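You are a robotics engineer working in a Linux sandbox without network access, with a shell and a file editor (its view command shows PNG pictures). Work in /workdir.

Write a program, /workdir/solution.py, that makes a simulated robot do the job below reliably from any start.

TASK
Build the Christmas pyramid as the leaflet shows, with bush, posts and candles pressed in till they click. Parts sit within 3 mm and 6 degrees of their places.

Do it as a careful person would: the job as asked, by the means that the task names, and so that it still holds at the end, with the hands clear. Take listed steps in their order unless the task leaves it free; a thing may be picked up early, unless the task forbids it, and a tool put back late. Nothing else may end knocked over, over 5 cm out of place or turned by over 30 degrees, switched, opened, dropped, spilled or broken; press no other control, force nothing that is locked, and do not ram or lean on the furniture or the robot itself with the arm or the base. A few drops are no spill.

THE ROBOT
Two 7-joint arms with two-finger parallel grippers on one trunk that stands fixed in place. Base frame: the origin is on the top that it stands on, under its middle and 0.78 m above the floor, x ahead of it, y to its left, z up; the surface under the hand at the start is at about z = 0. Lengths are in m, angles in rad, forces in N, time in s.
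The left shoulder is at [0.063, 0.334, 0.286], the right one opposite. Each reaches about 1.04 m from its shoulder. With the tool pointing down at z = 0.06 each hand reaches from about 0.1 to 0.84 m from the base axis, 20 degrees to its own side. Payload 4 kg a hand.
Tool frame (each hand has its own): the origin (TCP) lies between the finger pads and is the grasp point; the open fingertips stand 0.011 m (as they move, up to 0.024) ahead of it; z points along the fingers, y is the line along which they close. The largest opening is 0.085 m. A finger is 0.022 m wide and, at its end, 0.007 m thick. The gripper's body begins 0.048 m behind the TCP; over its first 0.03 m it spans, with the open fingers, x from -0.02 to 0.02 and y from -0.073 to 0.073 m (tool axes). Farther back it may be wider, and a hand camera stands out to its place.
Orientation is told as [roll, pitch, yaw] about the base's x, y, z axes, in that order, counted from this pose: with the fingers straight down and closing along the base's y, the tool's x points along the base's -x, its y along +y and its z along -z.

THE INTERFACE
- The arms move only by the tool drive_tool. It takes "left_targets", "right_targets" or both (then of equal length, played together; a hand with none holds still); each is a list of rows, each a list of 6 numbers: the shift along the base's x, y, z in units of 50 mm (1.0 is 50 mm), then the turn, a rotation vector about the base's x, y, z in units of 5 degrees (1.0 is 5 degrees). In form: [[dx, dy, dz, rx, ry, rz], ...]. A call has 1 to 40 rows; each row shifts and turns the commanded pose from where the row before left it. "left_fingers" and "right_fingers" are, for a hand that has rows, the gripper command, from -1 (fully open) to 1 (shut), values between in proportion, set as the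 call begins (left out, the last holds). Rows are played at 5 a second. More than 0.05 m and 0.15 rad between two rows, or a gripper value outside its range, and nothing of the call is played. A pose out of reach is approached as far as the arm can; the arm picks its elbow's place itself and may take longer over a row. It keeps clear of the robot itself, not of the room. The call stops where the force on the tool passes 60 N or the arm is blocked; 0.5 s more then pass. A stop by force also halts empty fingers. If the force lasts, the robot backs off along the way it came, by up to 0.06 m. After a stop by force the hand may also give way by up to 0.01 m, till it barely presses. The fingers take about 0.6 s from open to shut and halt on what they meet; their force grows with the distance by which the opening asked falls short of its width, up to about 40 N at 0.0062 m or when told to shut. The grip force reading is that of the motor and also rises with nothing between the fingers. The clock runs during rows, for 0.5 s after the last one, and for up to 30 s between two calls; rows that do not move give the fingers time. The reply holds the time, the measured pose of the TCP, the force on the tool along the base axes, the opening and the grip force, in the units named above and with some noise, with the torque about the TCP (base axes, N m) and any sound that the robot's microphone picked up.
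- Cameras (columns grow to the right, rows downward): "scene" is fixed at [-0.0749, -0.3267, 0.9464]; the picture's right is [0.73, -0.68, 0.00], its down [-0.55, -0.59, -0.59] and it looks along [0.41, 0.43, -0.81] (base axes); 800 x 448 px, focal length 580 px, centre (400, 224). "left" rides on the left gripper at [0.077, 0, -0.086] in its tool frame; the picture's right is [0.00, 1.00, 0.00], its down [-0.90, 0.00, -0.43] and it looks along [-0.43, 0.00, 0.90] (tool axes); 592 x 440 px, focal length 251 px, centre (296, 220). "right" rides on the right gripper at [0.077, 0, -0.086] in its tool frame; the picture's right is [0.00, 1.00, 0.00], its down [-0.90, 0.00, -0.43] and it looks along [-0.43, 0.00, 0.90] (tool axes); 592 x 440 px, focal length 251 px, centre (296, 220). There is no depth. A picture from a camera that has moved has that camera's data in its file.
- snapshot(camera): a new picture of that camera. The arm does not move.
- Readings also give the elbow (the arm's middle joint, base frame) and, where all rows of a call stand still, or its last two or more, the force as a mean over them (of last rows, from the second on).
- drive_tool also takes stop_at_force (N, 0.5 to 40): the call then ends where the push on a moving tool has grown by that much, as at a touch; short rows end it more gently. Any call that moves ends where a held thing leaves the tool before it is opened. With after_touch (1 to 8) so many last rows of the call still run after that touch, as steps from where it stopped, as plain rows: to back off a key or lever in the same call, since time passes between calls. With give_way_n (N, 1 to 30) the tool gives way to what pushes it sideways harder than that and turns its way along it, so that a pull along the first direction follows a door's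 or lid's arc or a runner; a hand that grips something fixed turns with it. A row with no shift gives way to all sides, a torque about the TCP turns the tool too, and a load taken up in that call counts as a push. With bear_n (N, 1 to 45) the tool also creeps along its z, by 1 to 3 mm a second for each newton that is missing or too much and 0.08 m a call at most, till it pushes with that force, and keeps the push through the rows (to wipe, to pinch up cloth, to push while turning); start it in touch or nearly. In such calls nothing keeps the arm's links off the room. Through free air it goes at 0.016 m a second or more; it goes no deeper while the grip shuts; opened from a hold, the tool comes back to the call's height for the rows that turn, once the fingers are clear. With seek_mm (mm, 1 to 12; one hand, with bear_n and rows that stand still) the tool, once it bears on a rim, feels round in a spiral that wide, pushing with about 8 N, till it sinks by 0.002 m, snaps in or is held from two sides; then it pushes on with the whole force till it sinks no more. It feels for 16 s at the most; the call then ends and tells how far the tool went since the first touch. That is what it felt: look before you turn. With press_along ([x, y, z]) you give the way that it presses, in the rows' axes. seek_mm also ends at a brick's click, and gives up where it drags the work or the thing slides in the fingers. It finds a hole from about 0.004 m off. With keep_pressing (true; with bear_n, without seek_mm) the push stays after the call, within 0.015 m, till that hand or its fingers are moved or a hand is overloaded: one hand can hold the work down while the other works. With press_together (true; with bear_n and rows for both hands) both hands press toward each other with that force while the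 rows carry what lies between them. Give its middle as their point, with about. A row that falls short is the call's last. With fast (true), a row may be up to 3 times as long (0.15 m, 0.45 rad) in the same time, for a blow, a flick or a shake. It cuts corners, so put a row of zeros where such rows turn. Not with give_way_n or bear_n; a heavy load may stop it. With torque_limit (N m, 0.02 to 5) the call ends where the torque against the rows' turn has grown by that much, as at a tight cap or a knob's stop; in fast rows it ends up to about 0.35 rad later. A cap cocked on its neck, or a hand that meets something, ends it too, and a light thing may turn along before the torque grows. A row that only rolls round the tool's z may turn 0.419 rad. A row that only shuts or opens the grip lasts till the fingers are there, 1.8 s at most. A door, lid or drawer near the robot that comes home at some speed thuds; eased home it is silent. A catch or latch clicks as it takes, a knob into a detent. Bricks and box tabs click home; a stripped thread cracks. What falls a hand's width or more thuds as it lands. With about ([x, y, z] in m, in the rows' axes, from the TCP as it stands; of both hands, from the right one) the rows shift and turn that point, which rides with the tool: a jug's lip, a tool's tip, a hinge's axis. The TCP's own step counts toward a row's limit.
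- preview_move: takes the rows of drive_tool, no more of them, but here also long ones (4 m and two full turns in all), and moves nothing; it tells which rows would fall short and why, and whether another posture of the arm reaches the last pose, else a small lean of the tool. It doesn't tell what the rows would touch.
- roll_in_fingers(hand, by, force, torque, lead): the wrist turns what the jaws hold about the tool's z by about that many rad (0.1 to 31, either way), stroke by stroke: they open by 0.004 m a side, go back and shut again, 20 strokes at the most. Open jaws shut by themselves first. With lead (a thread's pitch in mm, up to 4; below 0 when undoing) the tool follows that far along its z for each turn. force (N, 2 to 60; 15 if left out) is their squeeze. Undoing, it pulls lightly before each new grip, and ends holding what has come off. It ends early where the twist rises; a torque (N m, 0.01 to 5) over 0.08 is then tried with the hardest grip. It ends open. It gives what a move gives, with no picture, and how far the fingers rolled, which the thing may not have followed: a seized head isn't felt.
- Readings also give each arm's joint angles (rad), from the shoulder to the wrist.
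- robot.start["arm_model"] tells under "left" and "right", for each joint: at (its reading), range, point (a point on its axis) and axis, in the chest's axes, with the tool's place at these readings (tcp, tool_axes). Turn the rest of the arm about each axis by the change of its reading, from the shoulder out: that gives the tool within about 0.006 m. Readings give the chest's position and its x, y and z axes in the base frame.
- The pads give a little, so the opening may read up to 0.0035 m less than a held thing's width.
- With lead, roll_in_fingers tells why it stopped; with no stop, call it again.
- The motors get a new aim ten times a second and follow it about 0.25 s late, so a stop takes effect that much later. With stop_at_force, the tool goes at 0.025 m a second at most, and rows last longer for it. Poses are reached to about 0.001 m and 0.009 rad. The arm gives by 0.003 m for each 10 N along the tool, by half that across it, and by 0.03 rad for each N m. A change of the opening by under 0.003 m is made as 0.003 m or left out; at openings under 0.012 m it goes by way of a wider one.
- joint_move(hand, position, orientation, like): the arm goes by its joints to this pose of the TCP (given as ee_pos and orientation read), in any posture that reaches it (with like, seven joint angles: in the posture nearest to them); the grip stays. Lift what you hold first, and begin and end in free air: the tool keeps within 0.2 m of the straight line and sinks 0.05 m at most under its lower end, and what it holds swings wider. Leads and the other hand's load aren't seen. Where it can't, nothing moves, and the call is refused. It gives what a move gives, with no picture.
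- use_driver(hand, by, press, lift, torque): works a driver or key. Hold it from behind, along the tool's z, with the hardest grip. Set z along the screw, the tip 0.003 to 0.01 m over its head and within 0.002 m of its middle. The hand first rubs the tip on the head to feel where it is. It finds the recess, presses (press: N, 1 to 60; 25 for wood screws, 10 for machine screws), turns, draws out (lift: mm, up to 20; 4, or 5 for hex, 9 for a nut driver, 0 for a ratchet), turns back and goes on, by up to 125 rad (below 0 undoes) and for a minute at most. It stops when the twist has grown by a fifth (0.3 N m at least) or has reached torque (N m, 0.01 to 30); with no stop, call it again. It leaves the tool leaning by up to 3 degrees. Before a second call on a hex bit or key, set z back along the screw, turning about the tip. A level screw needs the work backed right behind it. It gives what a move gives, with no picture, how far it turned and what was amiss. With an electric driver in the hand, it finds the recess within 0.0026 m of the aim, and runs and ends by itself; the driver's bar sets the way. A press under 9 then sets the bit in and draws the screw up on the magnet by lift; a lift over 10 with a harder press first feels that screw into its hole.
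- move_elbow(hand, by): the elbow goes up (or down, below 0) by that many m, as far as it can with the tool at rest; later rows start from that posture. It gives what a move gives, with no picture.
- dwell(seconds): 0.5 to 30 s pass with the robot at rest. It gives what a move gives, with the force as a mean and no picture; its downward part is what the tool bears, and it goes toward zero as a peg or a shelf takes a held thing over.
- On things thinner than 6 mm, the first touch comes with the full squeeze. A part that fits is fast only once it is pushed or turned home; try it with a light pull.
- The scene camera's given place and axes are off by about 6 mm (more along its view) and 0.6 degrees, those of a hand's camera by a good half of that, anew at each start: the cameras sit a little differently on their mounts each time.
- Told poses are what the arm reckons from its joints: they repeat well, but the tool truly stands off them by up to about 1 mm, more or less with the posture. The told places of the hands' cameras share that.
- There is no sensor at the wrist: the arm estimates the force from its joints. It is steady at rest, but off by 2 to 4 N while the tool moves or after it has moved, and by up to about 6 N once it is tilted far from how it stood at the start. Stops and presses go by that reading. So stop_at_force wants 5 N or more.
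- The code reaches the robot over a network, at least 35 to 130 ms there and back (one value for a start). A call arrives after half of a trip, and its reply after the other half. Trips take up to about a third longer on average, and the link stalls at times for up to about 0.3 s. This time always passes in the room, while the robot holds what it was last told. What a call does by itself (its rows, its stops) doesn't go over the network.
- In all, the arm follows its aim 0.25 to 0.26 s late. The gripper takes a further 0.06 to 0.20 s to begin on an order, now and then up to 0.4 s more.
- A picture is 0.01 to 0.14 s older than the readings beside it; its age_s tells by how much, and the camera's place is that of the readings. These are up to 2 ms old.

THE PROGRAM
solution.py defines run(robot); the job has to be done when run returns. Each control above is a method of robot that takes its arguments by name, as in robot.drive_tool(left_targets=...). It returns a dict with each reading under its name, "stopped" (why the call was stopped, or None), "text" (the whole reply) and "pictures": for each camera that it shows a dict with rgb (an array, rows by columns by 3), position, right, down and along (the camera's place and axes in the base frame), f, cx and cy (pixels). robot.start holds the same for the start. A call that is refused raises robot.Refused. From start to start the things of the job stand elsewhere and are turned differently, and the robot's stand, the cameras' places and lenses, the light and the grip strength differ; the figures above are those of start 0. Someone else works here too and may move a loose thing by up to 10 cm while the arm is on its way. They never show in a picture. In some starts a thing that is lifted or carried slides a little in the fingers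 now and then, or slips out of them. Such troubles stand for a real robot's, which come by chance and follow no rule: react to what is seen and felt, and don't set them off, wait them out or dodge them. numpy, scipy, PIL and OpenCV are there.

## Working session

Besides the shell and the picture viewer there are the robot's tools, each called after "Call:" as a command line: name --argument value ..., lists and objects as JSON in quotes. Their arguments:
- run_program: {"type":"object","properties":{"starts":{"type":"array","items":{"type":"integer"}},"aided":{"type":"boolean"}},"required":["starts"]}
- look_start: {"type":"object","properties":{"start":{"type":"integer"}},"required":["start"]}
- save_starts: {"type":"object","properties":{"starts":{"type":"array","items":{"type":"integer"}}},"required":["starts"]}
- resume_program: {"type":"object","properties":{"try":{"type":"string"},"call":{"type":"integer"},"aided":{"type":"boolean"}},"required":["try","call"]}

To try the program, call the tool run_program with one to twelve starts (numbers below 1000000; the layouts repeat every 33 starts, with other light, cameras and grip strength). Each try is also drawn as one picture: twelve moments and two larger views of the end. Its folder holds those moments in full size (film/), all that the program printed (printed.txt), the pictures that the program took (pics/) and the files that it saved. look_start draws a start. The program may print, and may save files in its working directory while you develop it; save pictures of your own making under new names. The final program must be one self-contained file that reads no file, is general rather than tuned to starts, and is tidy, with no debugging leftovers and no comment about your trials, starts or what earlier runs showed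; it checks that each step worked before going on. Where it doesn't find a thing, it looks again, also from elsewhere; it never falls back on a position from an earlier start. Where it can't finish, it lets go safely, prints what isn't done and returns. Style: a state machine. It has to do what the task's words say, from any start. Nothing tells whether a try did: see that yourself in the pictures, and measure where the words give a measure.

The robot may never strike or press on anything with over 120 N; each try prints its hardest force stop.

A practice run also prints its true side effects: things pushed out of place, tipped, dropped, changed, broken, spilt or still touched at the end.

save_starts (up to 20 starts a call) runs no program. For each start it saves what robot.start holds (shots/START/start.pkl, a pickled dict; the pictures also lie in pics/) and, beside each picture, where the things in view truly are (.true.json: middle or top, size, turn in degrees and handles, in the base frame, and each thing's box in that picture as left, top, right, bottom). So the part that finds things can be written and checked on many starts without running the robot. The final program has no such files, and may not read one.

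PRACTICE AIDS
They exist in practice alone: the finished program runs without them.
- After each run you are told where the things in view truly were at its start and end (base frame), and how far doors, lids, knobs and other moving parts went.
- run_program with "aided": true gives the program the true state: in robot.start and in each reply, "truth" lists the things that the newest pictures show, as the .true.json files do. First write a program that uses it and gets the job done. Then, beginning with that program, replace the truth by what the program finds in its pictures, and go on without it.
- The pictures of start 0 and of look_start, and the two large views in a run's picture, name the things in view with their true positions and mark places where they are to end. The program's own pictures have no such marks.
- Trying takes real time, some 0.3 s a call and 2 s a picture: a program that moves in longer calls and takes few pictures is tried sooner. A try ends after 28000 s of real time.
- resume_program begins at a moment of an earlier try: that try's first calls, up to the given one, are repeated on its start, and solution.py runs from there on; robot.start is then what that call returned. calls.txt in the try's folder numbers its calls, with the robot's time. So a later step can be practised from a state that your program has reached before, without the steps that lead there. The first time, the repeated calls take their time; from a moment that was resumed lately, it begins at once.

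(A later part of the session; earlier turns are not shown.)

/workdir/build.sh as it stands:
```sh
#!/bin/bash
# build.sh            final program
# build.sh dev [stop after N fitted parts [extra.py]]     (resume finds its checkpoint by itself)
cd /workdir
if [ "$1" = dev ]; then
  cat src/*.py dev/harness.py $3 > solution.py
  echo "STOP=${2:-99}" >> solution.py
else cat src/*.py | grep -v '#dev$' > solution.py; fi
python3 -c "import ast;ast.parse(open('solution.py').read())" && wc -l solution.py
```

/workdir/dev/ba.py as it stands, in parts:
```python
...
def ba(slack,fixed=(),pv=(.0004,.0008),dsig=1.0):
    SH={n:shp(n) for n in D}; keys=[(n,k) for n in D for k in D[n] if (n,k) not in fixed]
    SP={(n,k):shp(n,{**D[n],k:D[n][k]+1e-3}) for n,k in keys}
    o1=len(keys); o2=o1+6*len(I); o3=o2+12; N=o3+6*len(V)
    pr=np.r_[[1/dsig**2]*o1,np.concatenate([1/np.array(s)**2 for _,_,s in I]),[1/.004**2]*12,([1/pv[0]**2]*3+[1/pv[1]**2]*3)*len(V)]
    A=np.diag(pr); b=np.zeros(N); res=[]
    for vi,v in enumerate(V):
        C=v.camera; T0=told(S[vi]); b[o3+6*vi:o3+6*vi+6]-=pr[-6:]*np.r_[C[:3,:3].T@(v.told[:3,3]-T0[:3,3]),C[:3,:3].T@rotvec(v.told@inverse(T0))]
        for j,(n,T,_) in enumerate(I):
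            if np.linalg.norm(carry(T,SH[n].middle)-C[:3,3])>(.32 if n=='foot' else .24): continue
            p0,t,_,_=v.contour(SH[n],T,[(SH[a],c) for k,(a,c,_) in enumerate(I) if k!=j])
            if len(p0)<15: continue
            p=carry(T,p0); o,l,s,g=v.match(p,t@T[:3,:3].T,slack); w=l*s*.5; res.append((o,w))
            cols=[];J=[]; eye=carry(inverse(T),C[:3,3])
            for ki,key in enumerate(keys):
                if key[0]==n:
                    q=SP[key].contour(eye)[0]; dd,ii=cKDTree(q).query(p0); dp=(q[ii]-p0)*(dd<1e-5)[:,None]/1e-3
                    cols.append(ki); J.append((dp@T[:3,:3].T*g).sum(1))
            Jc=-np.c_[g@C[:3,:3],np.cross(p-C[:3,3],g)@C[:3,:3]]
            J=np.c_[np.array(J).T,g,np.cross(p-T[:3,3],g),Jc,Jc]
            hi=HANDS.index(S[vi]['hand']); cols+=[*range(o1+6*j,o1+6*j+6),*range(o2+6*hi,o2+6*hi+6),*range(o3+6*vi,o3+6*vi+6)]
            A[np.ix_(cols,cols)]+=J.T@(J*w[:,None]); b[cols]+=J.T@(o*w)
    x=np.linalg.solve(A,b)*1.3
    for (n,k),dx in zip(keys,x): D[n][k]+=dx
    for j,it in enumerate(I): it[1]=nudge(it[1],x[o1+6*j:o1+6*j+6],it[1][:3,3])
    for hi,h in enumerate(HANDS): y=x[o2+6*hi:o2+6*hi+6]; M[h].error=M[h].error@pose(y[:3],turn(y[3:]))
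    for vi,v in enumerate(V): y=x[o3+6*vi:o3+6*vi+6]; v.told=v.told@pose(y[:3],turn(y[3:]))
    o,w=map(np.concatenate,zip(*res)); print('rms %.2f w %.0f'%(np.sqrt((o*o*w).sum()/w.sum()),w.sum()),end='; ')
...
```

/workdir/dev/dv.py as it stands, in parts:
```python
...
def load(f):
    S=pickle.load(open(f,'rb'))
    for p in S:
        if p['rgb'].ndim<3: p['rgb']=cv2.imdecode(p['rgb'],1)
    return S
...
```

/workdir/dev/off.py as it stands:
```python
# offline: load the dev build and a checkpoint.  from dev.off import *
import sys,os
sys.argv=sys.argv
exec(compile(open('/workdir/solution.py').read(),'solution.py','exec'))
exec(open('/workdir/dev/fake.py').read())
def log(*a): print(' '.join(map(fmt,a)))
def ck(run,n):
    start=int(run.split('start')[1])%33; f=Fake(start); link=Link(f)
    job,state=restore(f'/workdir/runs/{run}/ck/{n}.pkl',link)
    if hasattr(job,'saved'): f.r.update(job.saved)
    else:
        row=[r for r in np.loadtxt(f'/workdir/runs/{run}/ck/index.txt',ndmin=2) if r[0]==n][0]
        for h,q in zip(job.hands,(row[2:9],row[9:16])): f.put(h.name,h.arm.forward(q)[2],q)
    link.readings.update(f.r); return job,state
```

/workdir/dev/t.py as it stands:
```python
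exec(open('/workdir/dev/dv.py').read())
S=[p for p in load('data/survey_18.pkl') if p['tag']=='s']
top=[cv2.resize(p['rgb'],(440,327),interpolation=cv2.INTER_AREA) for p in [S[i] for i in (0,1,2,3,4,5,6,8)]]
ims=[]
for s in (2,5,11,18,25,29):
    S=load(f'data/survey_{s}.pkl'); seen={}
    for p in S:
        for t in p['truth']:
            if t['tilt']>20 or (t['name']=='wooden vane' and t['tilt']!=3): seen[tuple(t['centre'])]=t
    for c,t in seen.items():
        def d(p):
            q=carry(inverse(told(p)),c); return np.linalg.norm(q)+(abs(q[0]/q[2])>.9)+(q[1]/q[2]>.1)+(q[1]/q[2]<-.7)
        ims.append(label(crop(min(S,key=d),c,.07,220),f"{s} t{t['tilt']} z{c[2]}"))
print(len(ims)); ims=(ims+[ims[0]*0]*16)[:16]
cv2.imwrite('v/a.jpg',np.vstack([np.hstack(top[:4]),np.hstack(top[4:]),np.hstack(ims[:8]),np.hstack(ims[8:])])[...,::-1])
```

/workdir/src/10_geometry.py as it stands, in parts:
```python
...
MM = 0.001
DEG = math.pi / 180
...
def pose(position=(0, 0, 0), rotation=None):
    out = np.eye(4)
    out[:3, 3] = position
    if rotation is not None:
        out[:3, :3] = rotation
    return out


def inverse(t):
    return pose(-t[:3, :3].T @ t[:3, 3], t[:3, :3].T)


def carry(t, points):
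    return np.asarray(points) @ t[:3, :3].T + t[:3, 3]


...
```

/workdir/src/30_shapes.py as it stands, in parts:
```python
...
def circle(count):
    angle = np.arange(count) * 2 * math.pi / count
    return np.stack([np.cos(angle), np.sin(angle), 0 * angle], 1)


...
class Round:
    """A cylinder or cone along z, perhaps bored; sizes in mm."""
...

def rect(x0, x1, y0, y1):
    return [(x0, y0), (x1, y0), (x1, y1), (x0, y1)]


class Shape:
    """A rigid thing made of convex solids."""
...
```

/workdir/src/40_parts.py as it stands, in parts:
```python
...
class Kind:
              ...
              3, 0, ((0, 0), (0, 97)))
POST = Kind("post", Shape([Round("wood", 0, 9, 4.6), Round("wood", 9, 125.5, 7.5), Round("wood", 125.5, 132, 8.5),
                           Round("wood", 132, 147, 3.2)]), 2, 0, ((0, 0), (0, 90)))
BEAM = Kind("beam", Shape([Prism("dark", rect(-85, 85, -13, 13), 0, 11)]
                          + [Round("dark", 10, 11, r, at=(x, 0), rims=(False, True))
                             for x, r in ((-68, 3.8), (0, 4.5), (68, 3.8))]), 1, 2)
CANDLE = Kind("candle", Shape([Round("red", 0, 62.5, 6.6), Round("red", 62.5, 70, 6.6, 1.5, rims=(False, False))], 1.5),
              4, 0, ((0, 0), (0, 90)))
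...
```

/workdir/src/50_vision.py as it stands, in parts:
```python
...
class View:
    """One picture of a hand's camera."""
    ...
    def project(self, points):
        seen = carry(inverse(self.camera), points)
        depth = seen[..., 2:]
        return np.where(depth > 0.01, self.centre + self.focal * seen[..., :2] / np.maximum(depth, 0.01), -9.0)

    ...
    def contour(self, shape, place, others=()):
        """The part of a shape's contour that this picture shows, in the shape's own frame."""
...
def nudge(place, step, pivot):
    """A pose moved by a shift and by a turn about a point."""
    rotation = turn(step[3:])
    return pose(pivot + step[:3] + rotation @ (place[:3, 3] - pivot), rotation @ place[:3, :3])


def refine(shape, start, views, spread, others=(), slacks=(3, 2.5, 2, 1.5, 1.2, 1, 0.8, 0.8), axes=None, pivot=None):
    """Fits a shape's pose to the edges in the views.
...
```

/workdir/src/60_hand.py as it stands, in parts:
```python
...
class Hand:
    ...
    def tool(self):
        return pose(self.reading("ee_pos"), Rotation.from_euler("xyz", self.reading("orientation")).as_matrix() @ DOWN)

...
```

View /workdir/v/a.jpg

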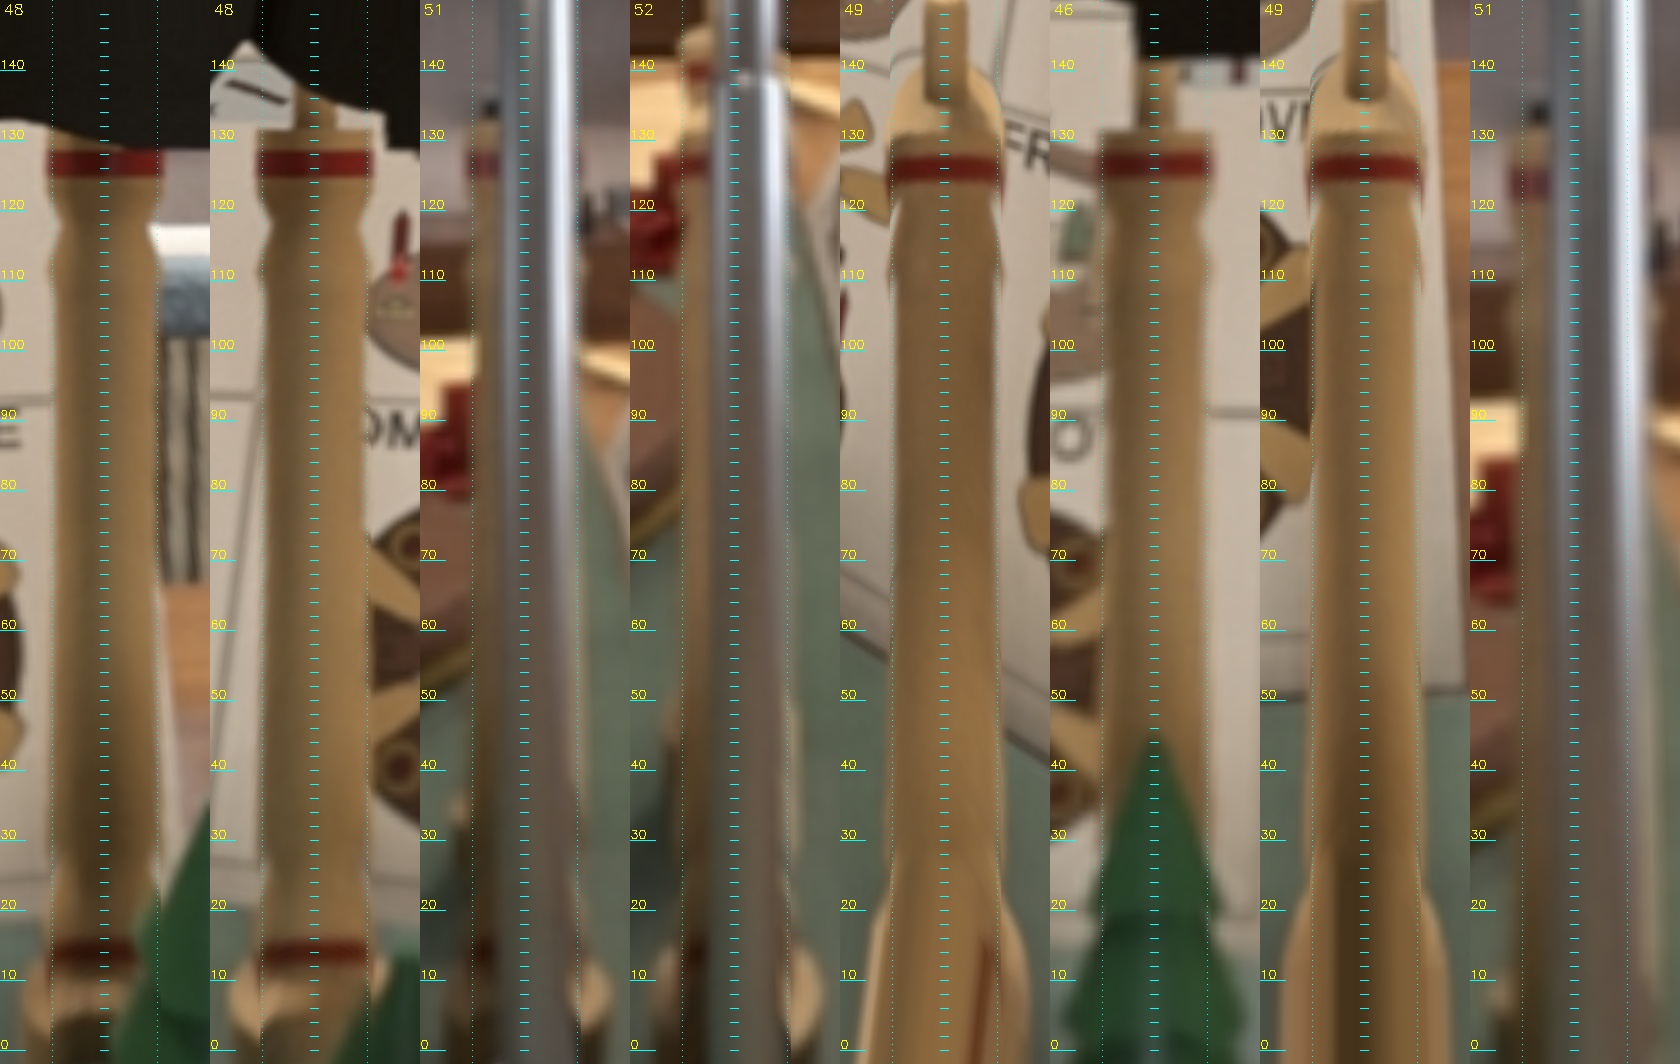

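```bash
cd /workdir; sed -i 's/np.c_\[np.array(J).T,g/np.c_[np.array(J).reshape(-1,len(g)).T,g/' dev/ba.py; python3 v/t.py
```

```text
rms 0.44 w 18791; rms 0.40 w 18369; rms 0.40 w 18415; rms 0.36 w 17732; rms 0.36 w 17798; rms 0.35 w 17849; rms 0.35 w 17855; 
hh=8.70 hr=12.12 a0=12.84 a1=16.28 rc=8.35 r2=8.59 w0=23.47 rw=6.54 b0=30.76 rb=8.23 m0=50.00 m1=92.00 r=7.40 b1=111.47 w1=116.85 c0=124.86 c1=128.40 z2=131.50 z3=146.66 r3=3.16
```

View /workdir/v/a.jpg

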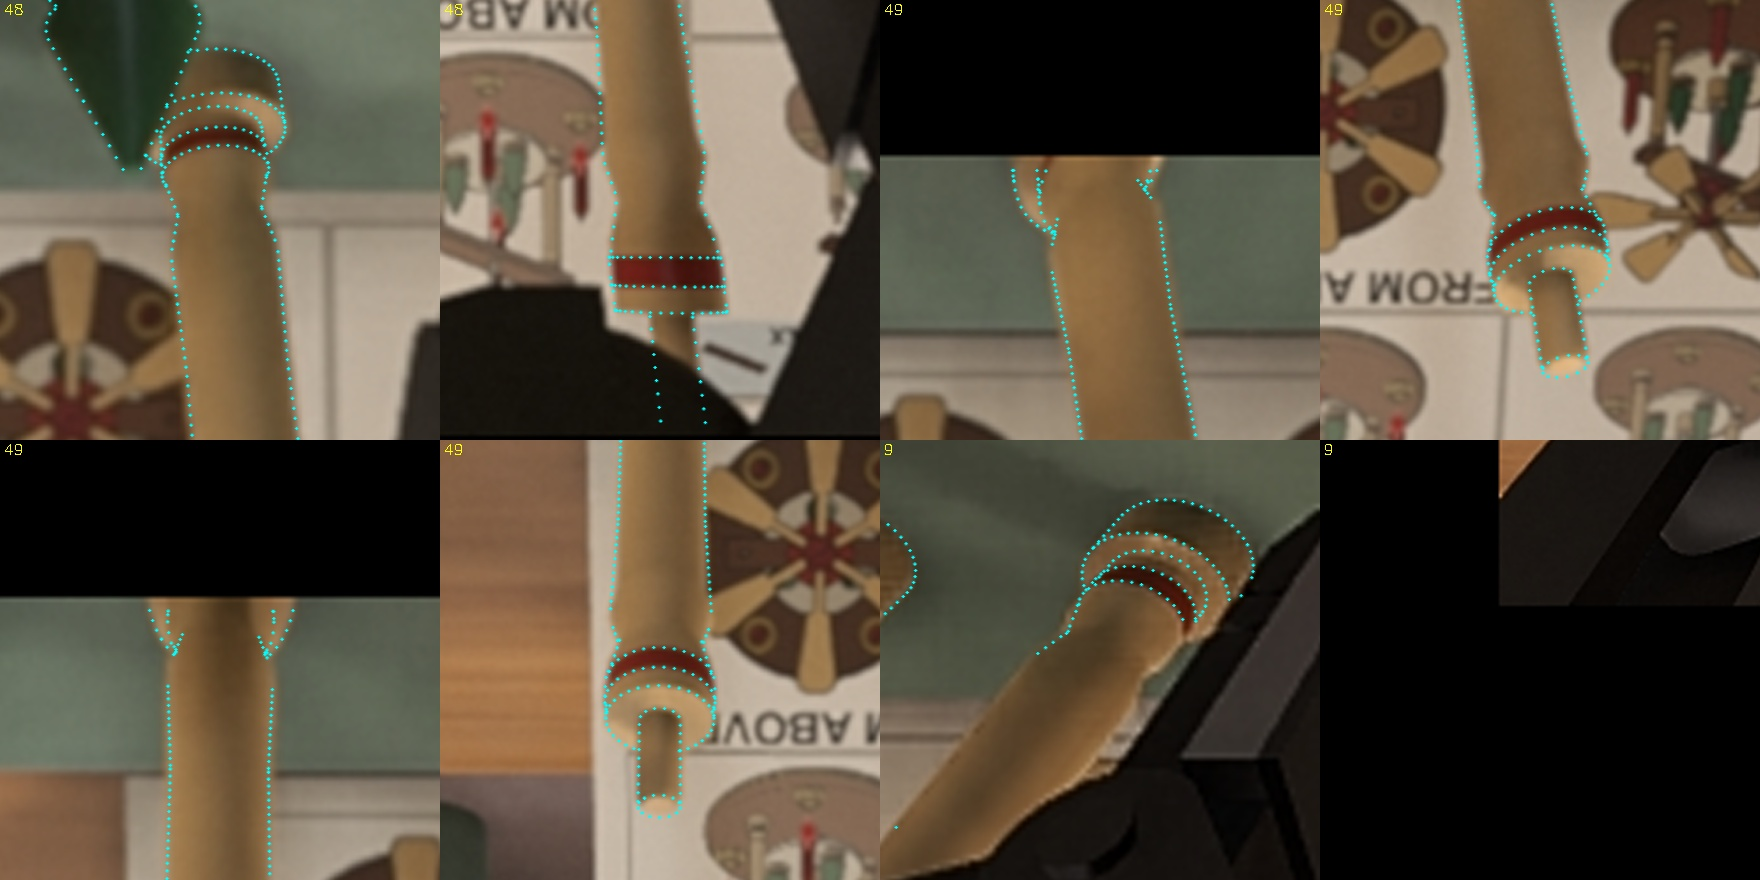

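```bash
cd /workdir; python3 - <<'E'
p='src/30_shapes.py'; s=open(p).read()
s=s.replace('''def rect(x0''','''def turned(paint, profile):
    """The smooth run of cones through these heights and radii."""
    return [Round(paint, z0, z1, r0, r1, rims=(False, False)) for (z0, r0), (z1, r1) in itertools.pairwise(profile)]


def rect(x0''')
open(p,'w').write(s)
p='src/40_parts.py'; s=open(p).read()
a=s.index('POST = Kind'); b=s.index('BEAM = Kind')
s=s[:a]+'''POST = Kind("post", Shape(
    [Round("wood", 0, 10, 4.6), Round("wood", 10, 12.8, 8.35, rims=(True, False)), Round("red", 12.8, 16.3, 8.6)]
    + turned("wood", [(16.3, 8.35), (23.5, 6.5), (31, 8.2), (50, 7.4), (92, 7.4), (111.5, 8.1), (117, 6.5), (124.9, 8.35)])
    + [Round("red", 124.9, 128.4, 8.6), Round("wood", 128.4, 131.6, 8.35, rims=(False, True)),
       Round("wood", 131.6, 147, 3.2)]), 2, 0, ((0, 0), (0, 90)))
'''+s[b:]
open(p,'w').write(s)
E
./build.sh dev; cat runs/016_start7/pics/280_right.json | head -40 | tr -d '\n ' ; cat > v/t.py <<'E'
exec(open('/workdir/dev/off.py').read())
import json
def pic(run,name):
    p=json.load(open(f'/workdir/runs/{run}/pics/{name}.json')); p['rgb']=cv2.imread(f'/workdir/runs/{run}/pics/{name}.png')[...,::-1].copy(); return p
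print(pic('016_start7','280_right').keys())
E
python3 v/t.py
```

```text
1714 solution.py
{"position":[0.3085,-0.214,0.266],"right":[-0.8662,-0.4997,0.0007],"down":[-0.452,0.7841,0.4253],"along":[-0.213,0.368,-0.9051],"f":250.6,"cx":296.0,"cy":220.0,"age_s":0.04}dict_keys(['position', 'right', 'down', 'along', 'f', 'cx', 'cy', 'age_s', 'rgb'])
```

```bash
cd /workdir; cat >> dev/off.py <<'E'
import json
def pic(run,name):
    p=json.load(open(f'/workdir/runs/{run}/pics/{name}.json')); p['rgb']=cv2.imread(f'/workdir/runs/{run}/pics/{name}.png')[...,::-1].copy(); return p
def mont(ims,cols,out='/workdir/v/a.jpg'):
    ims=list(ims)
    while len(ims)%cols: ims.append(ims[0]*0)
    cv2.imwrite(out,np.vstack([np.hstack(ims[i:i+cols]) for i in range(0,len(ims),cols)])[...,::-1])
def zoom(v,items,c,half,size=300,others=()):
    uv=v.project(c); s=size/(2*half*v.focal/carry(inverse(v.camera),c)[2]); org=uv-size/2/s
    im=cv2.warpAffine(v.rgb,np.array([[s,0,-s*org[0]],[0,s,-s*org[1]]]),(size,size),flags=cv2.INTER_CUBIC)
    for sh,T in items:
        for q in (v.project(carry(T,v.contour(sh,T,others)[0]))-org)*s: cv2.circle(im,tuple((q*8).round().astype(int)),6,(0,255,255),-1,cv2.LINE_AA,3)
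    return im
E
cat > v/t.py <<'E'
exec(open('/workdir/dev/off.py').read())
job,st=ck('016_start7',239); hand=job.hands[1]; g=job.plan.grasp; ims=[]
for n in ('276','280','284','305','310','313','320'):
    v=View(pic('016_start7',n+'_right'),hand.mount,0.016)
    for dx in (0,1.5,-1.5):
        st=v.tool@inverse(g.tool)@nudge(np.eye(4),np.r_[0,0,0,0,dx/100,0],g.point)
        fit=refine(POST.shape,st,[v],(1.0*MM,.5*MM,.5*MM,.7*DEG,1.5*DEG,.7*DEG),axes=v.tool[:3,:3],pivot=g.point)
        G=inverse(v.tool)@fit.place; log(n,fit.score,'tip',G[:3,3]*1000,'top',carry(G,.147*Z)*1000)
    ims+=[zoom(v,[(POST.shape,fit.place)],carry(fit.place,.015*Z),.016,260),zoom(v,[(POST.shape,fit.place)],carry(fit.place,.132*Z),.02,260)]
mont(ims[::2]+ims[1::2],7)
E
python3 v/t.py
```

```text
276 0.69 tip [-0.4 0.0 108.7] top [-0.4 0.3 -38.3]
276 0.69 tip [-0.3 0.0 108.7] top [-0.4 0.3 -38.3]
276 0.68 tip [-0.3 -0.0 108.6] top [-0.3 0.4 -38.4]
280 0.72 tip [-0.1 0.0 108.7] top [-0.3 0.4 -38.3]
280 0.72 tip [-0.1 0.0 108.7] top [-0.3 0.4 -38.3]
280 0.72 tip [-0.1 0.0 108.7] top [-0.3 0.4 -38.3]
284 0.70 tip [-0.2 0.1 108.8] top [-0.4 0.5 -38.3]
284 0.70 tip [-0.2 0.1 108.8] top [-0.4 0.5 -38.2]
284 0.70 tip [-0.2 0.1 108.7] top [-0.3 0.5 -38.3]
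305 0.68 tip [-0.4 0.1 108.5] top [-0.2 0.4 -38.5]
305 0.68 tip [-0.4 0.1 108.5] top [-0.2 0.4 -38.5]
305 0.69 tip [-0.4 0.1 108.4] top [-0.1 0.4 -38.6]
310 0.68 tip [-0.5 0.1 108.6] top [-0.2 0.4 -38.4]
310 0.69 tip [-0.5 0.1 108.6] top [-0.3 0.4 -38.4]
310 0.69 tip [-0.5 0.1 108.6] top [-0.2 0.4 -38.5]
313 0.61 tip [-0.5 0.1 108.6] top [-0.3 0.4 -38.4]
313 0.58 tip [0.8 0.1 108.6] top [-0.4 0.4 -38.4]
313 0.61 tip [-0.5 0.1 108.6] top [-0.2 0.4 -38.4]
320 0.51 tip [-3.0 0.4 109.0] top [2.1 0.3 -37.9]
320 0.47 tip [2.1 0.2 108.3] top [-1.4 0.3 -38.6]
320 0.54 tip [-3.3 0.3 109.1] top [2.0 0.4 -37.8]
```

View /workdir/v/a.jpg

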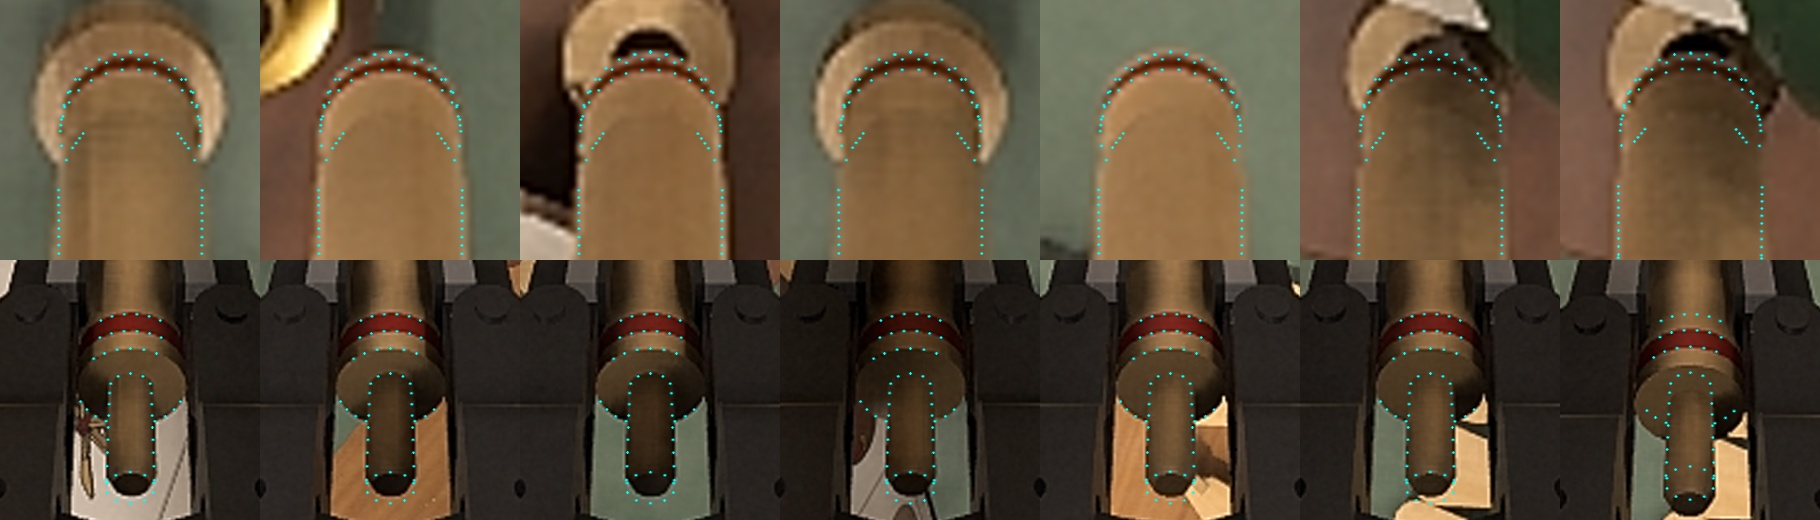

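```bash
cd /workdir; cat > lg.sh <<'E'
#!/bin/bash
# lg.sh run [from-call]: compact log
sed 's/stopped in row [0-9]* ([a-z]* hand): //; s/; the commanded pose.*//; s/ None//g; s/-0\.00/0/g; s/0\.00/0/g; s/-0\.0\([] ]\)/0\1/g' /workdir/runs/$1/log.txt | awk -F/ -v n=${2:-0} '!($1+0<n && $1 ~ /^[0-9]+$/)' | cut -c1-${3:-190}
E
chmod +x lg.sh; ./build.sh dev 20
```

```text
1714 solution.py
```

Call:
resume_program --try "014_start7" --call 228 --aided true

```text
start 7: the program ran to its end; ended at 981 s after 363 calls; force stops 0; side effects: none; picture: runs/017_start7/film.png
truly, at the start (base frame, m): pyramid foot middle [0.36, -0.08, 0.025], turned -90.0 degrees; steel spindle middle [0.47, -0.33, 0.097], turned -90.0 degrees; white turntable middle [0.442, -0.423, 0.023], turned -90.0 degrees; turned spruce middle [0.402, -0.232, 0.038], turned -90.0 degrees; turned spruce middle [0.421, -0.289, 0.038], turned -91.0 degrees; turned spruce middle [0.22, -0.415, 0.038], turned -128.0 degrees; cross beam middle [0.166, -0.065, 0.015], turned 52.0 degrees; red hub middle [0.455, 0.07, 0.027], turned -90.0 degrees; wooden vane middle [0.253, 0.282, 0.022], turned -90.0 degrees; wooden vane middle [0.253, 0.216, 0.022], turned -90.0 degrees; wooden vane middle [0.253, 0.15, 0.022], turned -90.0 degrees; wooden vane middle [0.413, 0.282, 0.022], turned -90.0 degrees; wooden vane middle [0.252, 0.392, 0.007], turned 48.0 degrees; wooden vane middle [0.413, 0.15, 0.022], turned -90.0 degrees; brass bush middle [0.266, 0.102, 0.021], turned -168.0 degrees; turned post middle [0.47, -0.21, 0.083], turned -90.0 degrees
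truly, at the end (base frame, m): pyramid foot middle [0.36, -0.08, 0.025], turned -90.0 degrees; steel spindle middle [0.36, -0.08, 0.12], turned -85.0 degrees; white turntable middle [0.36, -0.08, 0.071], turned -168.0 degrees; turned spruce middle [0.352, -0.044, 0.092], turned -134.0 degrees; turned spruce middle [0.334, -0.103, 0.092], turned 130.0 degrees; cross beam middle [0.36, -0.079, 0.167], turned -90.0 degrees; red hub middle [0.36, -0.08, 0.202], turned -83.0 degrees; wooden vane middle [0.293, -0.088, 0.202], turned 97.0 degrees; wooden vane middle [0.428, -0.073, 0.201], turned -84.0 degrees; wooden vane middle [0.32, -0.025, 0.202], turned 37.0 degrees; wooden vane middle [0.334, -0.143, 0.201], turned 157.0 degrees; wooden vane middle [0.387, -0.018, 0.202], turned -23.0 degrees; wooden vane middle [0.401, -0.135, 0.2], turned -143.0 degrees; turned post middle [0.36, -0.148, 0.103], turned -27.0 degrees; turned post middle [0.36, -0.012, 0.103], turned -64.0 degrees; pyramid candle middle [0.291, -0.134, 0.065], turned -44.0 degrees
cpu 50 real 772
```

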